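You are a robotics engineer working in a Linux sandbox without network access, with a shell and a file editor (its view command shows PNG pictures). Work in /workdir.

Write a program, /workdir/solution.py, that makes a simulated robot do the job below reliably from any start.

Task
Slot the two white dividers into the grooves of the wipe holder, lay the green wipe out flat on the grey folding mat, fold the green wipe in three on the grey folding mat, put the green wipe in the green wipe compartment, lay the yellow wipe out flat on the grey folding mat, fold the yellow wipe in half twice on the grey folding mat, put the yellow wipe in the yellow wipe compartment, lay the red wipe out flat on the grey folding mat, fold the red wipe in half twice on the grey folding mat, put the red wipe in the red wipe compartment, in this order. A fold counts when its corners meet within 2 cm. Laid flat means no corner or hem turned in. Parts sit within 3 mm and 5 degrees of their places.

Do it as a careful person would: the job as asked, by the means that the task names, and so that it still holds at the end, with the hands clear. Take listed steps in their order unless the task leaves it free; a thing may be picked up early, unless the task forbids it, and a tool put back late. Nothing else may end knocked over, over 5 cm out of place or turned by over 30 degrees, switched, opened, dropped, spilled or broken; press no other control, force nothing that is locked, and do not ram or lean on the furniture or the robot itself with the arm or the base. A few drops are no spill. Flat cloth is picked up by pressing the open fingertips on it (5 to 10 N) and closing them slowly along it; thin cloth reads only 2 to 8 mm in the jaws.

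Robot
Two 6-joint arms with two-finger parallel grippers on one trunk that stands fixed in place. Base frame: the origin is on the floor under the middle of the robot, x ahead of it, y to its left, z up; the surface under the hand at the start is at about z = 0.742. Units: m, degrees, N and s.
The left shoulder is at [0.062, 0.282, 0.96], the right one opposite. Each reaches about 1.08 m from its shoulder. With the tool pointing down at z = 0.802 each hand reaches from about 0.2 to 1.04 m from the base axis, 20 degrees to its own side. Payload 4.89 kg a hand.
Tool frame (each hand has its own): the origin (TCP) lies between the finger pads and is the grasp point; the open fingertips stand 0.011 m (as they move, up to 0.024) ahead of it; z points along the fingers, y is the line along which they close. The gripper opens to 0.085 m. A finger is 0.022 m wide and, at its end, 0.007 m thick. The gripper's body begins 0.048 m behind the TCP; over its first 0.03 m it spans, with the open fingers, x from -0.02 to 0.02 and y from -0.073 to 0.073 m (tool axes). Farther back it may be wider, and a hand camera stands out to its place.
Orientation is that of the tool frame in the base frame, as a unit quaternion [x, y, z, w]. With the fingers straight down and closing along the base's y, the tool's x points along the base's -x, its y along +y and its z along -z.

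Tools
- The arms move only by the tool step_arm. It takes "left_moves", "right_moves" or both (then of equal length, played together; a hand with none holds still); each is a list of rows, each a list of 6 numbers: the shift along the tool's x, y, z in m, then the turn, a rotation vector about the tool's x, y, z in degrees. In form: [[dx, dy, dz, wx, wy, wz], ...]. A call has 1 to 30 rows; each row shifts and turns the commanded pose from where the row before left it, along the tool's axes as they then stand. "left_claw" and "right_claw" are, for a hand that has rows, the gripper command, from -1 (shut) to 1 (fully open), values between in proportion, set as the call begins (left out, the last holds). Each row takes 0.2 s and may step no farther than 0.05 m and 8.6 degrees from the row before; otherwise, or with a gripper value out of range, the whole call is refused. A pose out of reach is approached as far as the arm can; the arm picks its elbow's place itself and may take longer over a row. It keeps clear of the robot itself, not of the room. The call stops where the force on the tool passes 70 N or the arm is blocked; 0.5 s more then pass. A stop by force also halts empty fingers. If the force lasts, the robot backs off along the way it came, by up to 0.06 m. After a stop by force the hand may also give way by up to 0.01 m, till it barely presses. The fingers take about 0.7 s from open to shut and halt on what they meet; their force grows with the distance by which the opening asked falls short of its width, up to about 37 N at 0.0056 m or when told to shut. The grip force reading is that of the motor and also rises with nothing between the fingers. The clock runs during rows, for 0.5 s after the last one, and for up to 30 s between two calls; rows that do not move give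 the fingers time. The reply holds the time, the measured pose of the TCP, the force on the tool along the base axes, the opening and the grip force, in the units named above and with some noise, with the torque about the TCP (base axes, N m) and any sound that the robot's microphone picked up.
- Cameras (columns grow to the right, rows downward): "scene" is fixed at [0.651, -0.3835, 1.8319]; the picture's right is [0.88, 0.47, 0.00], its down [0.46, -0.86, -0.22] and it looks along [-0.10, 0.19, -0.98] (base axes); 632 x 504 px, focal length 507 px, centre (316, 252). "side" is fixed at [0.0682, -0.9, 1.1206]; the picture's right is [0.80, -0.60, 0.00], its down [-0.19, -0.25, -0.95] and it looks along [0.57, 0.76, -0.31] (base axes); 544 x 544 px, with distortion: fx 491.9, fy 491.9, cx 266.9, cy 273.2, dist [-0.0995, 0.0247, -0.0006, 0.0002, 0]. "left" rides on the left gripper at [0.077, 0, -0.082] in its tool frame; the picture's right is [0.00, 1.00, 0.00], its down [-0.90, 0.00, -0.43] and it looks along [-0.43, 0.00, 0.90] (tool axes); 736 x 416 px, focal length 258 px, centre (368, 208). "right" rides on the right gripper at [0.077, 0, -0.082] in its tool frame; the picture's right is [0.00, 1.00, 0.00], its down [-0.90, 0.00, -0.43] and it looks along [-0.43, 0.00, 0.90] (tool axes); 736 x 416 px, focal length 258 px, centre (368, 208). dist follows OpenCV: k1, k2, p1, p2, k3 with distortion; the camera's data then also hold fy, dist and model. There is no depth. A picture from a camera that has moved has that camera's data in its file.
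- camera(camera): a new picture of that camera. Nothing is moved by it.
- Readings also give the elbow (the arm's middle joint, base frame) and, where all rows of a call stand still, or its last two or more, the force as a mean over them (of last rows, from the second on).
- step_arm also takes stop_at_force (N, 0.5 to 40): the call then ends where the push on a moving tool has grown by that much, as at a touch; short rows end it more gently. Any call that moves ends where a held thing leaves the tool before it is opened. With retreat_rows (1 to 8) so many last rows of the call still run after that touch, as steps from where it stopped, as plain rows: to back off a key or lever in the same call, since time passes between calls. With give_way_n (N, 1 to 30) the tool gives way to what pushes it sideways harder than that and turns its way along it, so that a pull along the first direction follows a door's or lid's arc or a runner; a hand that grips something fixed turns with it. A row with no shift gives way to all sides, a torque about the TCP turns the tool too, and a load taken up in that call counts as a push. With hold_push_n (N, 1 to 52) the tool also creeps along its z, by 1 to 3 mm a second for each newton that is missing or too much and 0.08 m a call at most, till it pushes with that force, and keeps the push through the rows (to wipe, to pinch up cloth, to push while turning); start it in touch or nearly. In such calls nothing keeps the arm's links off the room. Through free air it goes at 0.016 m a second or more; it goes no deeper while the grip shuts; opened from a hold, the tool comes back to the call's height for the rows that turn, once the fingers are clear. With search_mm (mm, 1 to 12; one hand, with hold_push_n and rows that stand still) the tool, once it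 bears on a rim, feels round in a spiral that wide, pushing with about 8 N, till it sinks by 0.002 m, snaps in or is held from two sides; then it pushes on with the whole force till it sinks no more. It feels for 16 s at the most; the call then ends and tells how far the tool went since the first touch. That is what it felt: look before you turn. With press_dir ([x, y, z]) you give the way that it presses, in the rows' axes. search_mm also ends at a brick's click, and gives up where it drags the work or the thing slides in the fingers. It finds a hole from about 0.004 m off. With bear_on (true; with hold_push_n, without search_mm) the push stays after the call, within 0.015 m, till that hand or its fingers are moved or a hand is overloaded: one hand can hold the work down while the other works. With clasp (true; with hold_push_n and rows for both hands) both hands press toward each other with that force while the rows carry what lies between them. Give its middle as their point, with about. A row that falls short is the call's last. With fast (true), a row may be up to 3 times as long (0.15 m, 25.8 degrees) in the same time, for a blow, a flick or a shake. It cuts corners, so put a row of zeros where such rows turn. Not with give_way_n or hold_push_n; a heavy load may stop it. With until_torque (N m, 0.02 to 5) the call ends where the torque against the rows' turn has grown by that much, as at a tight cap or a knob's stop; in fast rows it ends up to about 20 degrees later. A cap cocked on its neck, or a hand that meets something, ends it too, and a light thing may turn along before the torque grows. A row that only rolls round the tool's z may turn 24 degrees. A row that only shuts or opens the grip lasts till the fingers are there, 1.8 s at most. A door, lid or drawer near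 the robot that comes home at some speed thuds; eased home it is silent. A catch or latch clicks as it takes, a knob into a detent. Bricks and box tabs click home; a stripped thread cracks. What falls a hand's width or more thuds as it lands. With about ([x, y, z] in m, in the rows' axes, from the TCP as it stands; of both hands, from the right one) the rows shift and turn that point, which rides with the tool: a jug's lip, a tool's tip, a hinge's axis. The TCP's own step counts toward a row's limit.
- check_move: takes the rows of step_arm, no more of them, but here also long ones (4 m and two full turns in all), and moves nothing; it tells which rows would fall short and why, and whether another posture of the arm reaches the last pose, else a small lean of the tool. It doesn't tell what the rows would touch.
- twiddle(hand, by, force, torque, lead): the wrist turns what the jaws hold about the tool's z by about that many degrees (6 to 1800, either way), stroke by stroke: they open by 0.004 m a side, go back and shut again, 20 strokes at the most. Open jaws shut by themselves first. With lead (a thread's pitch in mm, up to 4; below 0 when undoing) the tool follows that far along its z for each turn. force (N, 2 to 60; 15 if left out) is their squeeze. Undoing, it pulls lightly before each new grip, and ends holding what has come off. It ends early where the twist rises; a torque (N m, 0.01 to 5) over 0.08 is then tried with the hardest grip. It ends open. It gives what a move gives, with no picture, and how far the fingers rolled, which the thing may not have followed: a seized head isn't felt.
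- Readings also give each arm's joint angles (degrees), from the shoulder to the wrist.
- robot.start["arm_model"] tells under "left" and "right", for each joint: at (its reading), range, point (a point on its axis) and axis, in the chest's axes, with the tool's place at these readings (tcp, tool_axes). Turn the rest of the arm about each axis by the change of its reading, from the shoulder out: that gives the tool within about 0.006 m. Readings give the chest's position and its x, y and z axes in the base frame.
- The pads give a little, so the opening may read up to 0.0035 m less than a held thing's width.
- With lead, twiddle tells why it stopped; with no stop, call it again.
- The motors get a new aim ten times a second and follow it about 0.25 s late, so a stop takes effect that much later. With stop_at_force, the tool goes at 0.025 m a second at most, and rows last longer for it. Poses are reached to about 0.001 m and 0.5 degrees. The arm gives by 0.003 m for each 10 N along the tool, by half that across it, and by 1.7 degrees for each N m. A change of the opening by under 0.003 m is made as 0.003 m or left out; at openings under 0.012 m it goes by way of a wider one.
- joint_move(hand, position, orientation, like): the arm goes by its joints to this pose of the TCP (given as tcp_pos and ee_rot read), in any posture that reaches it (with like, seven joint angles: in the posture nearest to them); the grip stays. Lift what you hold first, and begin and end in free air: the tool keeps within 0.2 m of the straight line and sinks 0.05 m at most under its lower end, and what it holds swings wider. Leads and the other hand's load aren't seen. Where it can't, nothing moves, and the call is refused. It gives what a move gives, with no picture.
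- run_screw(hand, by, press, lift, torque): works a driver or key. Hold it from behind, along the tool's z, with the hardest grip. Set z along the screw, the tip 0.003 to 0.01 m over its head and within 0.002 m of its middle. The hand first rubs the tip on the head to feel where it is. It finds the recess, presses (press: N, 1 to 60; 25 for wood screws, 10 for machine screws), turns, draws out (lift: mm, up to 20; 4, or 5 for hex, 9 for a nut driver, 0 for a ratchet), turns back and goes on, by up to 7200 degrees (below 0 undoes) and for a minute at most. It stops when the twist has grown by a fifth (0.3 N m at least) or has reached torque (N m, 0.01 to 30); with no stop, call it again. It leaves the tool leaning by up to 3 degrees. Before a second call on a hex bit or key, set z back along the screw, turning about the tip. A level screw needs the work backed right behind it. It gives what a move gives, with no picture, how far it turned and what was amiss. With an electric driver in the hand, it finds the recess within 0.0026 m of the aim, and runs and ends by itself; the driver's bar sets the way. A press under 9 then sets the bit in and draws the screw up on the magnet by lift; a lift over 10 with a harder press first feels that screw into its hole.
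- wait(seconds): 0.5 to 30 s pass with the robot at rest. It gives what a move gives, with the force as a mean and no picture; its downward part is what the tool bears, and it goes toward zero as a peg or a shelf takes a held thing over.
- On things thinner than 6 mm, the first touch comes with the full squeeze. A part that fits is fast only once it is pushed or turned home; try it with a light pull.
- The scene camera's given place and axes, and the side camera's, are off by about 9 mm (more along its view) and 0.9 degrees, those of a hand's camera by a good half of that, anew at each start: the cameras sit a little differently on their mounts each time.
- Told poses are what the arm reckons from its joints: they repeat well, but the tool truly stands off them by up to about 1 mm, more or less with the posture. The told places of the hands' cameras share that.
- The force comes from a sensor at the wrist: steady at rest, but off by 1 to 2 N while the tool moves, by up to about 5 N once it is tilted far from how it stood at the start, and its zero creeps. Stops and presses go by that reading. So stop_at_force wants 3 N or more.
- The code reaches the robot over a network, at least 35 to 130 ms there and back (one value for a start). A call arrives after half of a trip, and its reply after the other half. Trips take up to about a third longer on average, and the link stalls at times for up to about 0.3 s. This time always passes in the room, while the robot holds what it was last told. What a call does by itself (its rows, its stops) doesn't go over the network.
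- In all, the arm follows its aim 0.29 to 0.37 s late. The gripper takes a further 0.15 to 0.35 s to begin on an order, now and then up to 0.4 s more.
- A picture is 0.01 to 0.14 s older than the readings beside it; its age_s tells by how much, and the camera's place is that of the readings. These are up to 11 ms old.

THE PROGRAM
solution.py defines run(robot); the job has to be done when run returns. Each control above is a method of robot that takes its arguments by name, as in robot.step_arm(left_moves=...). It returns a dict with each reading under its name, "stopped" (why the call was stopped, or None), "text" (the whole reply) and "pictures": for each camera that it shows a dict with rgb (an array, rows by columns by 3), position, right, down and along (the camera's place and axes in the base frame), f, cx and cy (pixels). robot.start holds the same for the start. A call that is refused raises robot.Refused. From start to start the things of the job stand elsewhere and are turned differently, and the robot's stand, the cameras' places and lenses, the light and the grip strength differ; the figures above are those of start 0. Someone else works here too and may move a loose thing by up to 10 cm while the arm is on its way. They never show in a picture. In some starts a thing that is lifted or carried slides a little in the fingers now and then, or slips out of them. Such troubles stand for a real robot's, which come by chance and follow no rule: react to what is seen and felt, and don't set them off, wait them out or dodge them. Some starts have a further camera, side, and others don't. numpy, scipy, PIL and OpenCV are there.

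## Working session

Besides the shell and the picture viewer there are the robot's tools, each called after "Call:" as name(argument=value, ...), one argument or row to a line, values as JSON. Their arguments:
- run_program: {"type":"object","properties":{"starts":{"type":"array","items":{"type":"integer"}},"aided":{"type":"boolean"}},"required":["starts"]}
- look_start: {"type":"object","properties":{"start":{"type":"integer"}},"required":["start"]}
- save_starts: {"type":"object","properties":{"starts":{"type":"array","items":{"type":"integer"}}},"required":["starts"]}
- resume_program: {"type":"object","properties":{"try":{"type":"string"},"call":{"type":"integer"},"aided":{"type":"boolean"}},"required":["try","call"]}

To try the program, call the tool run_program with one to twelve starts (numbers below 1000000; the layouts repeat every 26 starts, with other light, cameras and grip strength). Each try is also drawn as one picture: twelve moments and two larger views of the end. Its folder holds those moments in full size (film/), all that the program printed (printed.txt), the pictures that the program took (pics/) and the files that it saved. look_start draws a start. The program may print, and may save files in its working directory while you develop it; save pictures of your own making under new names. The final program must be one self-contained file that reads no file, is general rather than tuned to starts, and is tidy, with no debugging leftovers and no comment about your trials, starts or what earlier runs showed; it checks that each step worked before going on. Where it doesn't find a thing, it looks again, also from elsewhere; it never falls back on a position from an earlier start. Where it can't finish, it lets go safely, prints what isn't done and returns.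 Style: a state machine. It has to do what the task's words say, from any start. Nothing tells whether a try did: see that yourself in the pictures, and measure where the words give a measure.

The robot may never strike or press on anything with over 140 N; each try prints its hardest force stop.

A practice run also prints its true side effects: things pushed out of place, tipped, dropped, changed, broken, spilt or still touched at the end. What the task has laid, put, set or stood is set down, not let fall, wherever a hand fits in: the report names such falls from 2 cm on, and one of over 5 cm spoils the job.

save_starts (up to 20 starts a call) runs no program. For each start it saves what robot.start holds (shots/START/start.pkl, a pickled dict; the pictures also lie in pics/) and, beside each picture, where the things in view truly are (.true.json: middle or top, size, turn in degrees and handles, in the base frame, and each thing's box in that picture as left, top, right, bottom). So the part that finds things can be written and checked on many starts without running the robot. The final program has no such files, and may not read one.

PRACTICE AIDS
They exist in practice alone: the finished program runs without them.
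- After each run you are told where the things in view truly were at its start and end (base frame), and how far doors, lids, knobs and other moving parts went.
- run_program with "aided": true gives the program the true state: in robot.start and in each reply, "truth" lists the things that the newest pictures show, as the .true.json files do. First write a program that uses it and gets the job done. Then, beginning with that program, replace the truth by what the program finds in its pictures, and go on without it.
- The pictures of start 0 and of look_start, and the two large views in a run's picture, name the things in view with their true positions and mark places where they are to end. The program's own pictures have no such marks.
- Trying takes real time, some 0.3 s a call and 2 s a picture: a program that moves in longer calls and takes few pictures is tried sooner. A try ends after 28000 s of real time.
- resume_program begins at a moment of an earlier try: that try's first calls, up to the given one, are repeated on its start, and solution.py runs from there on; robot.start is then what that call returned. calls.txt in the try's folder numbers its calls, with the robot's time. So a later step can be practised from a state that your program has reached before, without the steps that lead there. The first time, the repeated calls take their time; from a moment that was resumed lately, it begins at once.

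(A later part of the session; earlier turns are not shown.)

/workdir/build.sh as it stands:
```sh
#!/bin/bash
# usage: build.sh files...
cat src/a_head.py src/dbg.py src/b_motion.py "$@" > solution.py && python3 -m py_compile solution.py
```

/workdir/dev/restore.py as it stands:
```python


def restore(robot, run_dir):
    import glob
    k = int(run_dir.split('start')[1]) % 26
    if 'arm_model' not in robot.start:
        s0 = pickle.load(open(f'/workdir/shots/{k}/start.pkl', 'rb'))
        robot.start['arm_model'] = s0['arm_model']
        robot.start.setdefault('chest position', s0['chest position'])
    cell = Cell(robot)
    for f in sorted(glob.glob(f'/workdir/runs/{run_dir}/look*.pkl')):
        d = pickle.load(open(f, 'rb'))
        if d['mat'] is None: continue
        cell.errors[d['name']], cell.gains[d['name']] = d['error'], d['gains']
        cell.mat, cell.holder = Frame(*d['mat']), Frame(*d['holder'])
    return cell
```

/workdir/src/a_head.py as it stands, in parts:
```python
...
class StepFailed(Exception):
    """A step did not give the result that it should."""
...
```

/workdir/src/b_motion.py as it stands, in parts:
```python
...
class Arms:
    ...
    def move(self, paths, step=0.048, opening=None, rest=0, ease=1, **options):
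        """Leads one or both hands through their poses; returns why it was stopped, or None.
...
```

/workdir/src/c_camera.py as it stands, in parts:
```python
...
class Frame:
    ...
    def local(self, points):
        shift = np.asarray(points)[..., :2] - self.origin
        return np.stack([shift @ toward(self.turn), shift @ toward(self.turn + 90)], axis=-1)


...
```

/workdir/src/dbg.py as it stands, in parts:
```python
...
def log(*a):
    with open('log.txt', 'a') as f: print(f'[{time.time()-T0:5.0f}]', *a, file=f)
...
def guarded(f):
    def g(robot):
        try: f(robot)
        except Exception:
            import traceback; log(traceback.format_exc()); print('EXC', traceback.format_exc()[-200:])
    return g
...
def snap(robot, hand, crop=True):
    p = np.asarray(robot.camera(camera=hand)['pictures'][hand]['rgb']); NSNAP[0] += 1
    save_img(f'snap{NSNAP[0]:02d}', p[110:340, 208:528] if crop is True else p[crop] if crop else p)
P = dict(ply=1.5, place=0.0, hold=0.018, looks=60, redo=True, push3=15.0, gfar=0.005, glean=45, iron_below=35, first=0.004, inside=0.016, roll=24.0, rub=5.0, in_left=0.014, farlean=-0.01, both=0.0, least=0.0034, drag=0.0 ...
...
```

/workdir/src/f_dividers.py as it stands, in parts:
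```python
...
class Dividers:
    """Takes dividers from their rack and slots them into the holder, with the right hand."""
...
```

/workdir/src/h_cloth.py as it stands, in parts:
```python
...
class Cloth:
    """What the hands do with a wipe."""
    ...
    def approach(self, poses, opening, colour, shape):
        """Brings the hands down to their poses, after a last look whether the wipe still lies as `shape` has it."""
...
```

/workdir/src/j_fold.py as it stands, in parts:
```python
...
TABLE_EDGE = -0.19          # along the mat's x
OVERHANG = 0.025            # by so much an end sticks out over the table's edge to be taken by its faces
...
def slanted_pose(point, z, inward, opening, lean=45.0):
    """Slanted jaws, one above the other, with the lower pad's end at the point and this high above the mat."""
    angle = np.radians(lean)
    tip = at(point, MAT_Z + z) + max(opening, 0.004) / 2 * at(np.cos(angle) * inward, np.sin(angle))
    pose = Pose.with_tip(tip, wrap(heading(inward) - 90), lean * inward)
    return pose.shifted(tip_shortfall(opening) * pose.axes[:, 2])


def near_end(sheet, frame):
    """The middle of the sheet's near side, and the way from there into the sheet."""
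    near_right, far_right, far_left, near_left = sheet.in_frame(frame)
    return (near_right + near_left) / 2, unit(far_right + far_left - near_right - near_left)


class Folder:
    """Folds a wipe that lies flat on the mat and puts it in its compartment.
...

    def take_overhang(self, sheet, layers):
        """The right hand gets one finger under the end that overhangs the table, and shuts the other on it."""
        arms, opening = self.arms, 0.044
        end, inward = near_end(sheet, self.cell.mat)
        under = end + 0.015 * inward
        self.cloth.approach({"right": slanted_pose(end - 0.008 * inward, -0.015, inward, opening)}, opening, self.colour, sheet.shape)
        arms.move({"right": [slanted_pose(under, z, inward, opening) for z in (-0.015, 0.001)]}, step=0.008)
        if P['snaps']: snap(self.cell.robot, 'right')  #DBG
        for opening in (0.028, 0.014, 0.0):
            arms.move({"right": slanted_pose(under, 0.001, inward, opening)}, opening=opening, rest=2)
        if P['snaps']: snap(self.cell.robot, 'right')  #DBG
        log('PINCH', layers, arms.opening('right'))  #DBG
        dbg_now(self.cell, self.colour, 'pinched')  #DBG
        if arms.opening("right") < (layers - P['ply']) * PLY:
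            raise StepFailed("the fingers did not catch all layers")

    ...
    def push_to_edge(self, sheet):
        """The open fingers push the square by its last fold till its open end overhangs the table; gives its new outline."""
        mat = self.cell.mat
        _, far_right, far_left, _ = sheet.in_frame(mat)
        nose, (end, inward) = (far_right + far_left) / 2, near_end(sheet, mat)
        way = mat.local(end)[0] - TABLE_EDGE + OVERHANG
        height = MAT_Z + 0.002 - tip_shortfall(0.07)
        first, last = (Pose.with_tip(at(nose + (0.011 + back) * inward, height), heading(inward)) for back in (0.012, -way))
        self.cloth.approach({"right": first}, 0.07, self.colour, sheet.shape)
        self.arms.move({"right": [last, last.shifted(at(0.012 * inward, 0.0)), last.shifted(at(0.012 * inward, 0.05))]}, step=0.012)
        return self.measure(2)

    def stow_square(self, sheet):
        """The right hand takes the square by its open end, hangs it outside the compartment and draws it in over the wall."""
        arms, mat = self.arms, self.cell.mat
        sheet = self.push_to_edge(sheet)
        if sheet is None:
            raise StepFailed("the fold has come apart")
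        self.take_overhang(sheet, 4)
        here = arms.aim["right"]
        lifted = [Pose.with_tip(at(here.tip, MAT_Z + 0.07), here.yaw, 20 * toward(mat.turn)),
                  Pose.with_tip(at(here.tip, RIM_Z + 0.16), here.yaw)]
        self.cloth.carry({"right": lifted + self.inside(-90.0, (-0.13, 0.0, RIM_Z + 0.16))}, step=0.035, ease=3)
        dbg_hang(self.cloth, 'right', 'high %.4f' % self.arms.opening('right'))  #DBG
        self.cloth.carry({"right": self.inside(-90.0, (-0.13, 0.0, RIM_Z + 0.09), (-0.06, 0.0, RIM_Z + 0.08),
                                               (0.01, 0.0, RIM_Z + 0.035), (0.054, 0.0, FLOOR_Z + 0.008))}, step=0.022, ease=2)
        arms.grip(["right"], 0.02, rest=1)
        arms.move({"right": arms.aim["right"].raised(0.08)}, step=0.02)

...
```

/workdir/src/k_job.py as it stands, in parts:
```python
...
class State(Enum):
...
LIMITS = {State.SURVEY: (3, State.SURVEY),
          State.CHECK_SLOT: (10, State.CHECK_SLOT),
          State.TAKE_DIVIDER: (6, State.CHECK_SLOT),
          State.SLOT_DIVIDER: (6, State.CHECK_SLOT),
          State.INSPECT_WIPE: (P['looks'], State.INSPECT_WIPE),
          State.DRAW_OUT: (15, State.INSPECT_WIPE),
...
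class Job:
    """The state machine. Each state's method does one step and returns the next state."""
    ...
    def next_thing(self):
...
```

Call:
resume_program(
  try="099_start22",
  call=92,
  aided=true,
)

```text
start 22: the program ran to its end; ended at 159 s after 5 calls; force stops 0; side effects: wp red is still touched; picture: runs/100_start22/film.png
truly, at the start (base frame, m): white divider middle [0.701, -0.365, 0.78], turned -90.0 degrees; white divider middle [0.745, -0.365, 0.78], turned -90.0 degrees; green wipe middle [0.773, 0.044, 0.754], its own corners [[0.785, 0.085, 0.741], [0.719, 0.136, 0.751], [0.746, -0.054, 0.741], [0.843, -0.058, 0.743]], 34% lying open; grey folding mat top [0.488, -0.005, 0.741], turned -90.0 degrees; green wipe compartment top [0.594, -0.373, 0.744], turned -90.0 degrees; yellow wipe middle [0.43, 0.308, 0.756], its own corners [[0.41, 0.272, 0.741], [0.478, 0.209, 0.756], [0.455, 0.411, 0.741], [0.35, 0.363, 0.742]], 28% lying open; yellow wipe compartment top [0.432, -0.287, 0.744], turned -90.0 degrees; red wipe middle [0.723, 0.383, 0.755], its own corners [[0.694, 0.367, 0.741], [0.645, 0.306, 0.748], [0.828, 0.4, 0.741], [0.799, 0.49, 0.742]], 35% lying open; red wipe compartment top [0.432, -0.459, 0.744], turned -90.0 degrees
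truly, at the end (base frame, m): white divider middle [0.701, -0.365, 0.78], turned -90.0 degrees; white divider middle [0.745, -0.365, 0.78], turned -90.0 degrees; green wipe middle [0.773, 0.044, 0.754], its own corners [[0.785, 0.085, 0.741], [0.719, 0.136, 0.751], [0.746, -0.054, 0.741], [0.843, -0.058, 0.743]], 34% lying open; grey folding mat top [0.488, -0.005, 0.741], turned -90.0 degrees; green wipe compartment top [0.594, -0.373, 0.744], turned -90.0 degrees; yellow wipe middle [0.43, 0.308, 0.756], its own corners [[0.41, 0.272, 0.741], [0.478, 0.209, 0.755], [0.455, 0.411, 0.741], [0.35, 0.363, 0.742]], 28% lying open; yellow wipe compartment top [0.432, -0.287, 0.744], turned -90.0 degrees; red wipe middle [0.262, -0.003, 0.918], its own corners [[0.259, -0.068, 1.061], [0.262, -0.059, 0.79], [0.257, -0.047, 0.763], [0.268, -0.064, 1.04]], 9% lying open; red wipe compartment top [0.432, -0.459, 0.744], turned -90.0 degrees
```

```bash
cd /workdir; python3 -c "
import cv2,numpy as np
ims=[cv2.imread(f'runs/100_start22/snap0{i}.jpg') for i in (1,2,3)]
a=cv2.resize(ims[0][100:340,208:528],None,fx=2.2,fy=2.2)
b=cv2.resize(ims[1][0:300,220:520],None,fx=1.76,fy=1.76)
c=cv2.resize(ims[2][0:300,220:520],None,fx=1.76,fy=1.76)
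cv2.imwrite('tmp/v.png',np.hstack([a,b,c]))"
```

```text
(no output)
```

View /workdir/tmp/v.png

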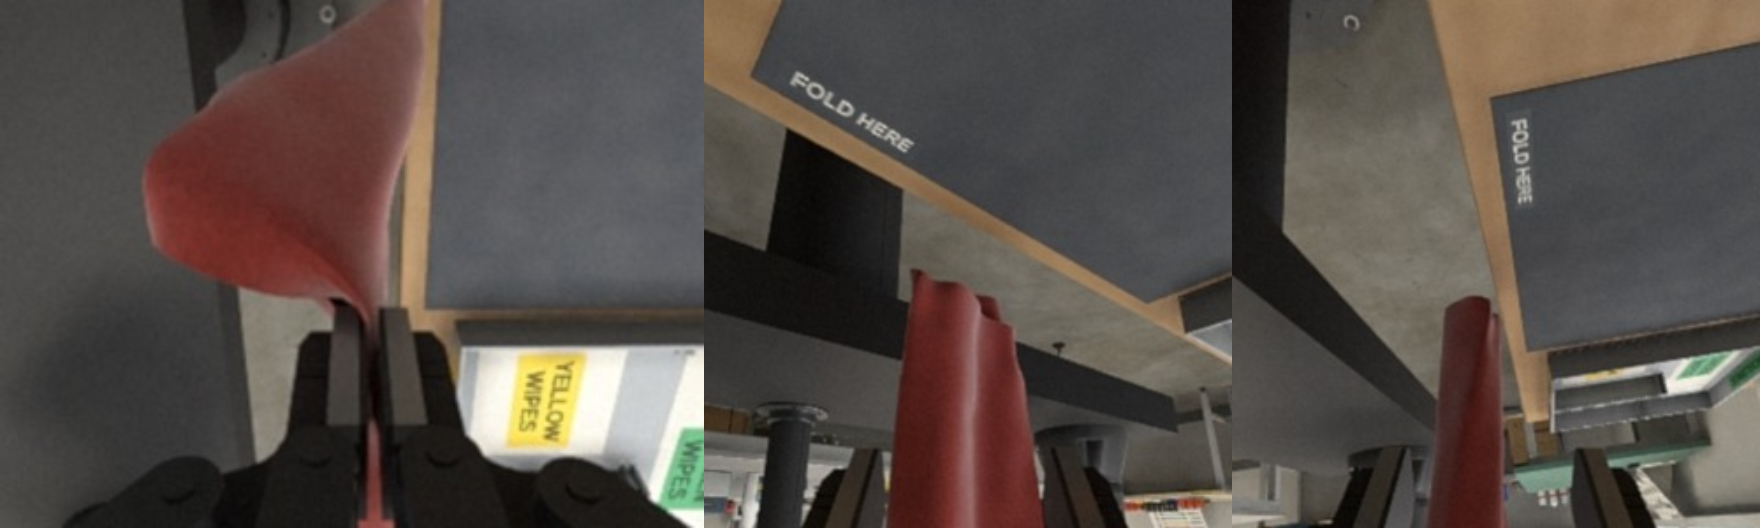

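```bash
cd /workdir; python3 -c "
import cv2,numpy as np
ims=[cv2.imread(f'runs/100_start22/snap0{i}.jpg') for i in (2,3)]
b=cv2.resize(ims[0][130:416,268:468][::-1,::-1],None,fx=3,fy=3)
c=cv2.resize(ims[1][130:416,268:468][::-1,::-1],None,fx=3,fy=3)
cv2.imwrite('tmp/v.png',np.clip(np.hstack([b,c])*1.6,0,255))"
```

```text
[ WARN:0@0.056] global loadsave.cpp:1063 imwrite_ Unsupported depth image for selected encoder is fallbacked to CV_8U.
```

View /workdir/tmp/v.png

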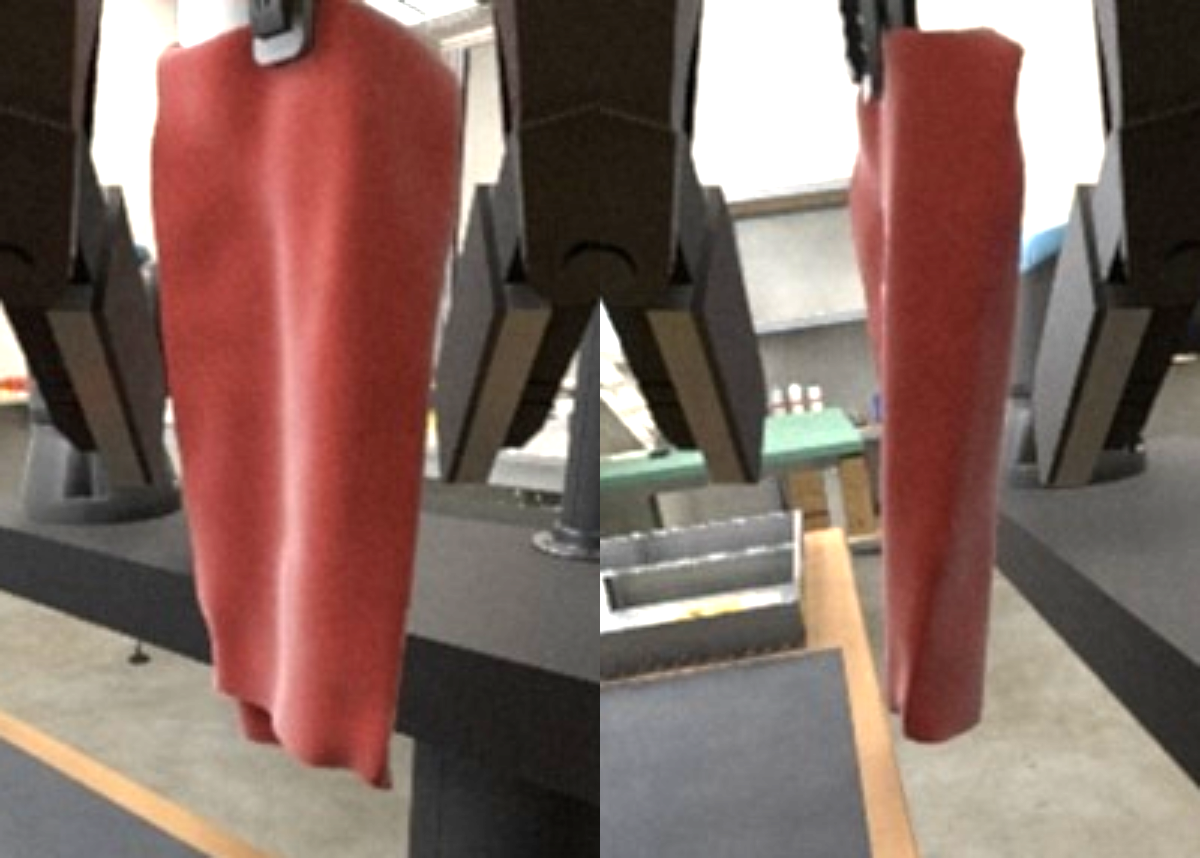

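```bash
cd /workdir; cat > tmp/diag.py <<'EOF'
import glob,pickle,numpy as np,re
rows=[]
for f in sorted(glob.glob('runs/09[0-9]_start*/look*.pkl'))[::2]:
    try: d=pickle.load(open(f,'rb'))
    except Exception: continue
    for n,t in d['truth'].items():
        if n.endswith('wipe'):
            c=np.array(t['own_corners'])
            s=[np.linalg.norm(c[i]-c[(i+1)%4]) for i in range(4)]
            rows.append((np.linalg.norm(c[0]-c[2]),np.linalg.norm(c[1]-c[3]),*s,t['lies_open'],c[:,2].max()))
r=np.unique(np.round(np.array(rows),3),axis=0)
np.set_printoptions(precision=3,suppress=True,linewidth=160)
print(len(r)); print(r[np.argsort(-r[:,0])[:8]]); print(r[np.argsort(-r[:,1])[:8]]); print(r[:,2:6].max(0))
EOF
python3 tmp/diag.py; grep -h HANG runs/0[0-5]*/log.txt | head -20
```

```text
715
[[0.393 0.385 0.273 0.276 0.275 0.275 0.99  0.754]
 [0.393 0.378 0.273 0.27  0.277 0.27  0.97  0.755]
 [0.393 0.371 0.276 0.276 0.273 0.257 0.98  0.751]
 [0.393 0.365 0.274 0.275 0.27  0.254 0.95  0.757]
 [0.392 0.386 0.278 0.276 0.27  0.277 0.99  0.747]
 [0.392 0.364 0.274 0.277 0.254 0.266 0.96  0.75 ]
 [0.392 0.21  0.27  0.273 0.14  0.253 0.72  0.746]
 [0.392 0.381 0.272 0.273 0.275 0.274 0.98  0.753]]
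[[0.384 0.392 0.277 0.271 0.273 0.276 0.99  0.754]
 [0.382 0.391 0.279 0.263 0.274 0.277 0.98  0.748]
 [0.381 0.39  0.275 0.269 0.272 0.273 0.98  0.754]
 [0.382 0.39  0.278 0.271 0.264 0.278 0.98  0.754]
 [0.388 0.39  0.273 0.278 0.275 0.273 0.99  0.75 ]
 [0.39  0.389 0.273 0.278 0.278 0.272 0.99  0.752]
 [0.389 0.389 0.276 0.278 0.277 0.269 1.    0.75 ]
 [0.389 0.389 0.273 0.278 0.278 0.271 1.    0.752]]
[0.28  0.28  0.279 0.28 ]
[  720] HANG high 38,-6,-127 50,28,-89 55,-14,-126 49,5,-127
[  728] HANG low 34,-9,-122 51,25,-90 55,-18,-122 47,0,-122
[  736] HANG back 34,-35,-116 53,17,-92 55,-40,-122 54,-31,-122
[  755] HANG laid 21,53,-7 43,82,24 45,18,-8 48,29,-8
[  699] HANG high -47,-13,-135 -37,4,-137 -55,16,-110 -56,26,-84
[  707] HANG low -44,-16,-117 -35,2,-120 -55,15,-109 -56,25,-83
[  713] HANG back -47,-49,-111 -37,-33,-118 -55,19,-108 -56,30,-83
[  731] HANG laid -52,36,-8 -43,51,-8 -59,85,-3 -61,64,11
[  716] HANG high -65,-25,-112 -47,24,-100 -47,12,-121 -61,-2,-110
[  724] HANG low -64,-24,-112 -47,23,-100 -45,12,-121 -59,-1,-111
[  731] HANG back -65,-24,-113 -47,22,-101 -47,8,-121 -60,-4,-112
[  750] HANG laid -50,-11,-10 -56,70,9 -50,82,2 -56,73,-10
[ 1525] HANG high 43,-4,30 16,221,8 -37,226,-5 -30,-15,10
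[ 1538] HANG laid 44,-14,28 18,226,17 -37,219,-1 -32,-15,12
[  144] HANG high -46,49,-102 -18,68,-65 -15,22,-136 -46,36,-121
[  164] HANG laid -113,71,-8 -81,82,7 -99,80,-12 -113,68,-9
[   67] HANG high -69,-33,-211 -34,51,-107 11,55,-126 68,18,-190
[   82] HANG laid -193,-28,-21 -106,62,6 -124,56,-6 -107,20,-9
[   59] HANG high 0.0044 -12,-63,-114 -23,-43,-113 11,-35,-149 0,-60,-116
[   76] HANG laid -106,-71,-4 -109,-52,11 -128,-35,8 -108,-64,-8
```

```bash
cd /workdir; python3 - <<'EOF'
s=open('src/j_fold.py').read()
old=s[s.index("        arms, opening = self.arms, 0.044\n"):s.index("        if P['snaps']: snap(self.cell.robot, 'right')  #DBG\n        log('PINCH', layers")]
new='''        arms, opening = self.arms, 0.066
        end, inward = near_end(sheet, self.cell.mat)
        under = end + 0.015 * inward
        self.cloth.approach({"right": slanted_pose(end - 0.008 * inward, -0.010, inward, opening)}, opening, self.colour, sheet.shape)
        arms.move({"right": slanted_pose(under, -0.030, inward, opening)}, step=0.012, rest=1)
        if P['snaps']: snap(self.cell.robot, 'right')  #DBG
        arms.move({"right": slanted_pose(under, 0.001, inward, opening)}, step=0.008)
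        if P['snaps']: snap(self.cell.robot, 'right')  #DBG
        for opening in (0.045, 0.028, 0.014, 0.0):
            arms.move({"right": slanted_pose(under, 0.001, inward, opening)}, opening=opening, rest=2)
'''
s=s.replace(old,new)
open('src/j_fold.py','w').write(s)
EOF
cat src/k_job.py; cat > dev/f2.py <<'EOF'
def run(robot):
    cell = restore(robot, '099_start22'); job = Job.__new__(Job)
    job.cell, job.cloth, job.dividers = cell, Cloth(cell), Dividers(cell)
    job.slots, job.colours, job.visits, job.previous, job.folds = [], ['red'], Counter(), None, 0
    P.update(colour='red', snaps=True, redo=False); LIMITS[State.INSPECT_WIPE] = (0, State.INSPECT_WIPE)
    job.next_thing()
    job.folder = Folder(cell, job.cloth, 'red'); job.folder.side = 0.275
    job.run(State.CHECK_FOLD)
run = guarded(run)
EOF
```

```text
# ---------------------------------------------------------------- the job

class State(Enum):
    SURVEY = auto()
    CHECK_SLOT = auto()
    TAKE_DIVIDER = auto()
    SLOT_DIVIDER = auto()
    INSPECT_WIPE = auto()
    DRAW_OUT = auto()
    SPREAD = auto()
    STROKE = auto()
    FOLD = auto()
    CHECK_FOLD = auto()
    STOW = auto()
    CHECK_STOWED = auto()
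    DONE = auto()
    GIVE_UP = auto()


# How often a state may be entered for one divider or wipe, and where to go on when it fails.
LIMITS = {State.SURVEY: (3, State.SURVEY),
          State.CHECK_SLOT: (10, State.CHECK_SLOT),
          State.TAKE_DIVIDER: (6, State.CHECK_SLOT),
          State.SLOT_DIVIDER: (6, State.CHECK_SLOT),
          State.INSPECT_WIPE: (P['looks'], State.INSPECT_WIPE),
          State.DRAW_OUT: (15, State.INSPECT_WIPE),
          State.SPREAD: (25, State.INSPECT_WIPE),
          State.STROKE: (12, State.INSPECT_WIPE),
          State.FOLD: (14, State.CHECK_FOLD),
          State.CHECK_FOLD: (24, State.INSPECT_WIPE),
          State.STOW: (8, State.CHECK_FOLD),
          State.CHECK_STOWED: (8, State.CHECK_STOWED)}


class Job:
    """The state machine. Each state's method does one step and returns the next state."""

    def __init__(self, robot):
        self.cell = Cell(robot)
        self.cloth, self.dividers = Cloth(self.cell), Dividers(self.cell)
        self.slots, self.colours = list(range(len(SLOTS))), list(FOLDS)
        self.visits = Counter()
        self.previous = None
        self.flattener = self.folder = self.sheet = self.grips = None
        self.folds = 0

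    def run(self, state=State.SURVEY):
        while state in LIMITS:
            limit, on_failure = LIMITS[state]
            self.visits[state] += 1
            if self.visits[state] > limit:
                break
            log('STATE', state.name, self.colours[:1], round(self.cell.arms.reading['t']))  #DBG
            try:
                following = getattr(self, state.name.lower())()
            except (StepFailed, self.cell.robot.Refused) as failure:
                print(f"{state.name.lower().replace('_', ' ')}: {failure}")
                log('FAILED', failure)  #DBG
                self.free_hands()
                following = on_failure
            self.previous, state = state, following
        self.finish()

    def free_hands(self):
        try:
            if self.slots:
                self.dividers.let_go()
            else:
                self.cloth.let_go()
        except (StepFailed, self.cell.robot.Refused) as failure:
            print(f"letting go: {failure}")

    def finish(self):
        self.free_hands()
        try:
            self.cell.travel({h: self.cell.parked(h) for h in HANDS})
        except (StepFailed, self.cell.robot.Refused) as failure:
            print(f"parking: {failure}")
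        left_over = [f"divider {k + 1}" for k in self.slots] + [f"the {colour} wipe" for colour in self.colours]
        print("Not done: " + ", ".join(left_over) if left_over else "Done.")
        log('END', left_over, round(self.cell.arms.reading['t']))  #DBG

    def next_thing(self):
        self.visits.clear()
        if self.slots:
            return State.TAKE_DIVIDER
        if not self.colours:
            return State.DONE
        self.flattener = Flattener(self.cell, self.cloth, self.colours[0])
        self.folder = Folder(self.cell, self.cloth, self.colours[0])
        return State.INSPECT_WIPE

    def survey(self):
        self.cell.survey()
        return self.next_thing()

    def take_divider(self):
        self.dividers.pick(self.dividers.locate())
        return State.SLOT_DIVIDER

    def slot_divider(self):
        self.dividers.insert(self.slots[0], self.visits[State.SLOT_DIVIDER] - 1)
        return State.CHECK_SLOT

    def check_slot(self):
        if not self.dividers.is_seated(self.slots[0]):
            return State.TAKE_DIVIDER
        self.slots.pop(0)
        return self.next_thing()

    def find_wipe(self):
        """The wipe's outline: over the mat first, then all over the table, and from close by."""
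        cell, colour = self.cell, self.colours[0]
        for hand, place in (("left", (0.0, 0.0)), ("left", (0.1, 0.3)), ("right", (0.05, -0.35)), ("left", (0.3, 0.0))):
            view = cell.look_at(hand, cell.mat.place(place), 0.45)
            shape, whole = wipe_shape(view, colour, cell.holder, cell.mat.origin)
            if whole and dist(shape.middle, cell.mat.origin) < 0.15:
                return shape
            shape, _ = wipe_shape(view, colour, cell.holder, cell.mat.place((0.15, 0.0)), 0.6)
            if shape:
                hand = "left" if cell.mat.local(shape.middle)[1] > -0.1 else "right"
                view = cell.look_at(hand, shape.middle, 0.36, heading(shape.middle - cell.arms.shoulder[hand][:2]))
                shape, _ = wipe_shape(view, colour, cell.holder, shape.middle, 0.3)
                if shape:
                    return shape
        raise StepFailed(f"the {colour} wipe was not found")

    def inspect_wipe(self):
        mat, shape = self.cell.mat, self.find_wipe()
        dbg_fold(self.cell, self.colours[0], 'look0')  #DBG
        sheet = self.sheet = Sheet(shape)
        self.folds = 0
        on_mat = np.all(np.abs(mat.local(shape.points)) < np.add(MAT_HALF, 0.004))
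        log('SHEET', (1000 * sheet.sides).round(), 'miss', (1000 * sheet.missing).round(), 'dent', (1000 * sheet.dents).round(), round(1000 * sheet.skew), on_mat)  #DBG
        if sheet.is_flat() and on_mat and sheet.is_square_to(mat):
            return State.FOLD
        if sheet.is_open() and on_mat and 0.010 <= sheet.missing.max() < 0.035 and self.previous is not State.STROKE:
            return State.STROKE
        if dist(shape.middle, mat.origin) > 0.2 or self.flattener.is_stuck(shape):
            return State.DRAW_OUT
        self.grips = self.flattener.spreading_grips(shape)
        return State.SPREAD if self.grips else State.DRAW_OUT

    def draw_out(self):
        self.flattener.draw_out(self.sheet.shape)
        return State.INSPECT_WIPE

    def spread(self):
        self.flattener.spread(self.sheet.shape, self.grips)
        return State.INSPECT_WIPE

    def stroke(self):
        self.flattener.stroke_corners(self.sheet)
        return State.INSPECT_WIPE

    def fold(self):
        self.folder.fold(self.sheet, self.folds)
        self.folds += 1
        return State.CHECK_FOLD

    def check_fold(self):
        self.sheet = self.folder.measure(self.folds) if self.folds else None
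        if self.sheet is None:
            return State.INSPECT_WIPE
        return State.FOLD if self.folds < len(FOLDS[self.colours[0]]) - 1 else State.STOW

    def stow(self):
        self.folder.stow(self.sheet)
        return State.CHECK_STOWED

    def check_stowed(self):
        if not self.folder.is_stowed() and P['redo']:
            return State.INSPECT_WIPE
        self.colours.pop(0)
        return self.next_thing()


def run(robot):
    Job(robot).run()
```

```bash
cd /workdir; cat > dev/f2.py <<'EOF'
def run(robot):
    cell = restore(robot, '099_start22'); job = Job.__new__(Job)
    job.cell, job.cloth, job.dividers = cell, Cloth(cell), Dividers(cell)
    job.slots, job.colours, job.visits, job.previous, job.folds = [], ['red'], Counter(), None, 1
    P.update(colour='red', snaps=True, redo=False); LIMITS[State.INSPECT_WIPE] = (0, State.INSPECT_WIPE)
    job.next_thing(); job.folder.side = 0.275
    job.run(State.CHECK_FOLD)
run = guarded(run)
EOF
cat > dev/snaps.py <<'EOF'
import sys,glob,cv2,numpy as np
d=sys.argv[1]; per=int(sys.argv[2]) if len(sys.argv)>2 else 4; fx=float(sys.argv[3]) if len(sys.argv)>3 else 1.25
fs=sorted(glob.glob(f'runs/{d}/snap*.jpg'))
ims=[cv2.resize(cv2.imread(f),(int(320*fx),int(230*fx))) for f in fs]
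while len(ims)%per: ims.append(ims[0]*0)
cv2.imwrite('tmp/v.png',np.vstack([np.hstack(ims[i:i+per]) for i in range(0,len(ims),per)]))
EOF
./build.sh src/[c-k]_*.py dev/restore.py dev/f2.py
```

```text
(no output)
```

Call:
resume_program(
  try="099_start22",
  call=81,
  aided=true,
)

```text
start 22: the program ran to its end; ended at 216 s after 54 calls; force stops 0; side effects: none; picture: runs/101_start22/film.png
truly, at the start (base frame, m): white divider middle [0.701, -0.365, 0.78], turned -90.0 degrees; white divider middle [0.745, -0.365, 0.78], turned -90.0 degrees; green wipe middle [0.773, 0.044, 0.754], its own corners [[0.785, 0.085, 0.741], [0.719, 0.136, 0.751], [0.746, -0.054, 0.741], [0.843, -0.058, 0.743]], 34% lying open; grey folding mat top [0.488, -0.005, 0.741], turned -90.0 degrees; green wipe compartment top [0.594, -0.373, 0.744], turned -90.0 degrees; yellow wipe middle [0.43, 0.308, 0.756], its own corners [[0.41, 0.272, 0.741], [0.478, 0.209, 0.756], [0.455, 0.411, 0.741], [0.35, 0.363, 0.742]], 28% lying open; yellow wipe compartment top [0.432, -0.287, 0.744], turned -90.0 degrees; red wipe middle [0.723, 0.383, 0.755], its own corners [[0.694, 0.367, 0.741], [0.645, 0.306, 0.748], [0.828, 0.4, 0.741], [0.799, 0.49, 0.742]], 35% lying open; red wipe compartment top [0.432, -0.459, 0.744], turned -90.0 degrees
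truly, at the end (base frame, m): white divider middle [0.701, -0.365, 0.78], turned -90.0 degrees; white divider middle [0.745, -0.365, 0.78], turned -90.0 degrees; green wipe middle [0.773, 0.044, 0.754], its own corners [[0.785, 0.085, 0.741], [0.719, 0.136, 0.751], [0.746, -0.054, 0.741], [0.843, -0.058, 0.743]], 34% lying open; grey folding mat top [0.488, -0.005, 0.741], turned -90.0 degrees; green wipe compartment top [0.594, -0.373, 0.744], turned -90.0 degrees; yellow wipe middle [0.43, 0.308, 0.756], its own corners [[0.41, 0.272, 0.741], [0.478, 0.209, 0.755], [0.455, 0.411, 0.741], [0.35, 0.363, 0.742]], 28% lying open; yellow wipe compartment top [0.432, -0.287, 0.744], turned -90.0 degrees; red wipe middle [0.508, 0.058, 0.744], its own corners [[0.653, 0.106, 0.742], [0.454, -0.082, 0.75], [0.443, -0.083, 0.75], [0.649, 0.1, 0.753]], 52% lying open; red wipe compartment top [0.432, -0.459, 0.744], turned -90.0 degrees
stow: a hand met something on its way
Not done: the red wipe
```

```bash
cd /workdir; d=$(ls runs | tail -1); grep -E 'TRUE|HANG|PINCH|TAIL|SIZE|lean|FAILED|BEYOND|Trace|short' runs/$d/log.txt | cut -c1-260; python3 dev/snaps.py $d 4
```

```text
[   72] TRUE look1 r 0.52 -215,-51,3 62,-53,7 63,-56,2 -213,-50,-9 max2d 3 3d 12
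[   72] SIZE 1 [[-4.0, -0.0], [2.0, 2.0]] miss [2. 4. 3. 9.] dent [1. 1. 1. 3.]
[   96] PINCH 2 0.0027
[   96] TRUE pinched r 0.51 -213,-51,14 62,-53,7 63,-56,2 -214,-47,2 max2d 4 3d 13
[  109] HANG high 6,-68,14 12,-60,-260 3,-52,-267 -24,-58,7
[  127] TRUE laid r 0.44 87,-68,82 -155,-60,8 -160,-56,9 48,-49,79 max2d 43 3d 43
[  127] TAIL [-163.    7.] -1.3
[  142] TRUE placed r 0.25 -163,-58,21 -155,-62,1 -160,-58,4 -162,-56,12 max2d 9 3d 22
[  155] TRUE look2 r 0.25 -163,-58,20 -155,-62,1 -160,-58,4 -162,-57,10 max2d 9 3d 21
[  155] SIZE 2 [[6.0, 8.0], [2.0, 6.0]] miss [0. 0. 1. 6.] dent [1. 1. 1. 0.]
[  166] TRUE look2 r 0.25 -192,-56,18 -181,-60,1 -188,-56,1 -191,-55,8 max2d 12 3d 21
[  166] SIZE 2 [[1.0, 8.0], [3.0, 7.0]] miss [-3.  0.  1.  8.] dent [1. 0. 1. 1.]
[  188] PINCH 4 0.0111
[  188] TRUE pinched r 0.25 -193,-56,18 -181,-60,1 -188,-56,1 -191,-55,8 max2d 13 3d 21
[  192] FAILED a hand met something on its way
[  235] TRUE look2 r 0.52 165,110,1 -34,-78,9 -45,-79,9 161,104,12 max2d 11 3d 13
```

View /workdir/tmp/v.png

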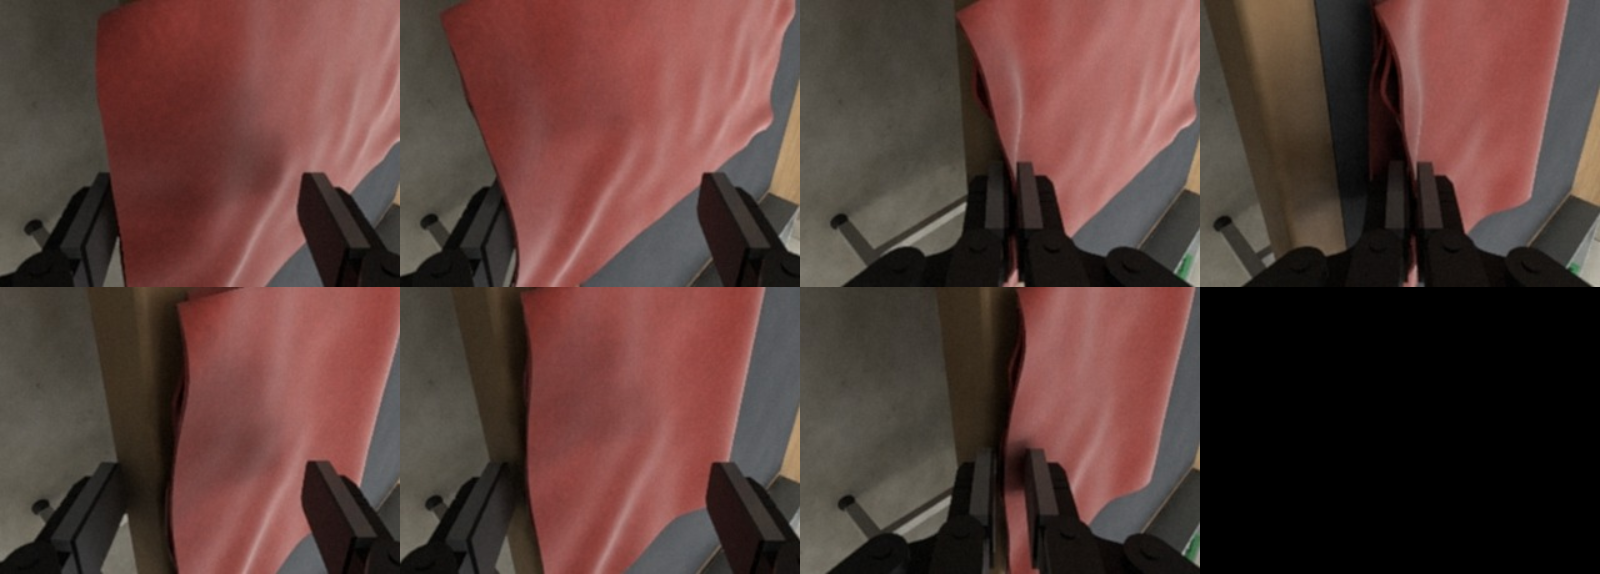

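```bash
cd /workdir; sed -n '/look2 r/,/FAILED/p' runs/101_start22/log.txt | cut -c1-200 | head -40; grep -n 'camera' runs/101_start22/calls.txt | tail -14
```

```text
[  155] TRUE look2 r 0.25 -163,-58,20 -155,-62,1 -160,-58,4 -162,-57,10 max2d 9 3d 21
[  155] OUT [[-170, -61], [-27, -68], [-23, 76], [-169, 79]]
[  155] SIZE 2 [[6.0, 8.0], [2.0, 6.0]] miss [0. 0. 1. 6.] dent [1. 1. 1. 0.]
[  155] STATE STOW ['red'] 171
[  156]   t=173.0 (2.4s, real 1.3) l [0.4804, 0.4157, 1.0502] e0 F[0.3, 0.7, 0.7] o0.0699 r [0.4861, -0.0003, 0.8029] e2 F[0.6, 1.0, 0.9] o0.0703 {'fast': True}  
[  157] look 5 right
[  157] moved? 715 0
[  157]   t=174.2 (1.2s, real 0.6) r [0.486, -0.0014, 0.7582] e1 F[-0.3, 1.0, 0.7] o0.0703   
[  163]   t=177.2 (3.0s, real 5.5) r [0.44, 0.0005, 0.8094] e0 F[-0.4, 0.4, 0.6] o0.0703   
[  163]   t=178.2 (1.0s, real 0.6) r [0.44, 0.0012, 0.8597] e1 F[0.0, 0.5, -0.1] o0.0703 l [0.4802, 0.4157, 1.0502] e0 F[-0.2, -0.1, 0.7] o0.0699 {'fast': True}  
[  165]   t=180.1 (1.9s, real 2.1) r [0.4075, -0.0352, 0.899] e1 F[-0.2, 0.5, 0.1] o0.0853 l [0.4804, 0.4156, 1.0502] e0 F[-0.3, -0.1, 0.5] o0.0848 {'fast': True}  
[  166] look 6 right
[  166] TRUE look2 r 0.25 -192,-56,18 -181,-60,1 -188,-56,1 -191,-55,8 max2d 12 3d 21
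[  166] OUT [[-197, -59], [-59, -68], [-53, 77], [-199, 81]]
[  166] SIZE 2 [[1.0, 8.0], [3.0, 7.0]] miss [-3.  0.  1.  8.] dent [1. 0. 1. 1.]
[  168]   t=181.9 (1.8s, real 1.2) l [0.4801, 0.4154, 1.0501] e0 F[0.2, -0.3, 1.2] o0.0659 r [0.2934, 0.0073, 0.8096] e1 F[3.9, 0.1, -0.1] o0.0664 {'fast': True}  
[  168] look 7 right
[  168] moved? 512 0
[  169]   t=183.1 (1.2s, real 1.0) r [0.2927, 0.0068, 0.7667] e0 F[2.8, 0.7, -0.2] o0.0664   
[  171]   t=185.4 (2.3s, real 2.0) r [0.3106, 0.006, 0.7493] e6 F[-12.6, -2.5, 6.7] o0.0699   
[  173]   t=187.0 (1.6s, real 1.1) r [0.3134, 0.0049, 0.7674] e11 F[-18.6, 3.1, -20.3] o0.072   
[  177]   t=188.5 (1.5s, real 3.1) r [0.3029, 0.0056, 0.7723] e3 F[-25.0, 0.8, -22.5] o0.0521   
[  180]   t=189.8 (1.3s, real 2.9) r [0.2953, 0.006, 0.7687] e3 F[-33.4, -2.7, -20.9] o0.0359   
[  184]   t=191.8 (2.0s, real 3.8) r [0.2901, 0.0064, 0.7649] e3 F[-43.6, -4.1, -19.4] o0.0229   
[  187]   t=193.8 (2.0s, real 3.8) r [0.2857, 0.0064, 0.7607] e4 F[-55.0, -6.3, -12.8] o0.0111   
[  188] PINCH 4 0.0111
[  188] TRUE pinched r 0.25 -193,-56,18 -181,-60,1 -188,-56,1 -191,-55,8 max2d 13 3d 21
[  192]   t=195.2 (1.4s, real 3.5) r [0.308, 0.0078, 0.8175] e488 F[2.5, 0.6, -0.2] o0.0023  stopped in row 4 (right hand): the held thing left the tool; the commanded pose is now the measured one 
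[  192] FAILED a hand met something on its way
[  235] TRUE look2 r 0.52 165,110,1 -34,-78,9 -45,-79,9 161,104,12 max2d 11 3d 13
[  237]   t=216.0 (2.3s, real 2.6) l [0.4803, 0.4157, 1.0507] e1 F[0.1, -0.2, 1.1] o0.0848 r [0.4803, -0.4251, 1.0492] e1 F[-0.4, 0.6, -0.3] o0.0853 {'fast': True}  
[  237] END ['the red wipe'] 216
85:85 141.8 s camera
88:88 144.6 s camera
90:90 146.2 s camera
95:95 151.7 s camera
98:98 159.7 s camera
100:100 164.3 s camera
105:105 170.9 s camera
107:107 173.1 s camera
112:112 180.2 s camera
114:114 182.0 s camera
117:117 185.5 s camera
119:119 187.1 s camera
124:124 193.9 s camera
134:134 213.7 s camera
```

```bash
cd /workdir; python3 - <<'EOF'
s=open('src/j_fold.py').read()
s=s.replace('''        under = end + 0.015 * inward
        self.cloth.approach(''','''        if self.overhang(sheet) < 0.016:
            raise StepFailed("the wipe does not overhang the table")
        under = end + min(0.015, self.overhang(sheet) - 0.005) * inward
        self.cloth.approach(''')
s=s.replace('''    def take_overhang(self''','''    def overhang(self, sheet):
        return TABLE_EDGE - self.cell.mat.local(near_end(sheet, self.cell.mat)[0])[0]

    def take_overhang(self''')
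s=s.replace('''        nose, (end, inward) = (far_right + far_left) / 2, near_end(sheet, mat)
        way = mat.local(end)[0] - TABLE_EDGE + OVERHANG
''','''        nose, (_, inward) = (far_right + far_left) / 2, near_end(sheet, mat)
        way = OVERHANG - self.overhang(sheet) + 0.014        # the fold gives before the wipe moves
''')
s=s.replace('''        sheet = self.push_to_edge(sheet)
        if sheet is None:
            raise StepFailed("the fold has come apart")
''','''        for _ in range(3):
            if self.overhang(sheet) < OVERHANG - 0.006:
                sheet = self.push_to_edge(sheet)
            if sheet is None:
                raise StepFailed("the fold has come apart")
''')
open('src/j_fold.py','w').write(s)
EOF
sed -i "s/'099_start22'/'101_start22'/; s/Counter(), None, 1/Counter(), None, 2/" dev/f2.py; ./build.sh src/[c-k]_*.py dev/restore.py dev/f2.py
```

```text
(no output)
```

Call:
resume_program(
  try="101_start22",
  call=104,
  aided=true,
)

```text
start 22: the program ran to its end; ended at 211 s after 28 calls; force stops 0; side effects: none; picture: runs/102_start22/film.png
truly, at the start (base frame, m): white divider middle [0.701, -0.365, 0.78], turned -90.0 degrees; white divider middle [0.745, -0.365, 0.78], turned -90.0 degrees; green wipe middle [0.773, 0.044, 0.754], its own corners [[0.785, 0.085, 0.741], [0.719, 0.136, 0.751], [0.746, -0.054, 0.741], [0.843, -0.058, 0.743]], 34% lying open; grey folding mat top [0.488, -0.005, 0.741], turned -90.0 degrees; green wipe compartment top [0.594, -0.373, 0.744], turned -90.0 degrees; yellow wipe middle [0.43, 0.308, 0.756], its own corners [[0.41, 0.272, 0.741], [0.478, 0.209, 0.756], [0.455, 0.411, 0.741], [0.35, 0.363, 0.742]], 28% lying open; yellow wipe compartment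 top [0.432, -0.287, 0.744], turned -90.0 degrees; red wipe middle [0.723, 0.383, 0.755], its own corners [[0.694, 0.367, 0.741], [0.645, 0.306, 0.748], [0.828, 0.4, 0.741], [0.799, 0.49, 0.742]], 35% lying open; red wipe compartment top [0.432, -0.459, 0.744], turned -90.0 degrees
truly, at the end (base frame, m): white divider middle [0.701, -0.365, 0.78], turned -90.0 degrees; white divider middle [0.745, -0.365, 0.78], turned -90.0 degrees; green wipe middle [0.773, 0.044, 0.754], its own corners [[0.785, 0.085, 0.741], [0.719, 0.136, 0.751], [0.746, -0.054, 0.741], [0.843, -0.058, 0.743]], 34% lying open; grey folding mat top [0.488, -0.005, 0.741], turned -90.0 degrees; green wipe compartment top [0.594, -0.373, 0.744], turned -90.0 degrees; yellow wipe middle [0.43, 0.308, 0.756], its own corners [[0.41, 0.272, 0.741], [0.478, 0.209, 0.755], [0.455, 0.411, 0.741], [0.35, 0.363, 0.742]], 28% lying open; yellow wipe compartment top [0.432, -0.287, 0.744], turned -90.0 degrees; red wipe middle [0.418, -0.457, 0.753], its own corners [[0.5, -0.528, 0.745], [0.333, -0.527, 0.775], [0.481, -0.523, 0.754], [0.498, -0.528, 0.754]], 32% lying open; red wipe compartment top [0.432, -0.459, 0.744], turned -90.0 degrees
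Done.
```

```bash
cd /workdir; d=$(ls runs | tail -1); grep -E 'TRUE|HANG|PINCH|TAIL|SIZE|lean|FAILED|BEYOND|Trace|short' runs/$d/log.txt | cut -c1-260; python3 dev/snaps.py $d 4
```

```text
[   72] TRUE look2 r 0.25 -163,-58,20 -155,-62,1 -160,-58,4 -162,-57,10 max2d 9 3d 21
[   72] SIZE 2 [[5.0, 8.0], [2.0, 6.0]] miss [-0.  0.  1.  6.] dent [1. 1. 1. 1.]
[   82] TRUE look2 r 0.26 -210,-54,17 -198,-58,-1 -206,-54,0 -208,-53,6 max2d 13 3d 22
[   82] SIZE 2 [[1.0, 6.0], [2.0, 8.0]] miss [-3.  1.  1.  8.] dent [1. 1. 1. 1.]
[  102] PINCH 4 0.0032
[  102] TRUE pinched r 0.26 -211,-53,17 -201,-57,-1 -208,-53,-1 -211,-52,6 max2d 11 3d 21
[  118] HANG high 0.0023 -24,-62,1 -76,-38,-166 -48,-41,-11 -40,-45,-1
[  140] TRUE STOWED r 0.32 12,-524,4 -155,-523,34 -7,-519,13 10,-524,13 max2d 20 3d 22
[  140] BEYOND 48 [-14.   1.]
[  140] SIZE -1 [[78.0, 7.0], [34.0, -14.0]] miss [28. -1.  3.  0.] dent [6. 1. 0. 3.]
```

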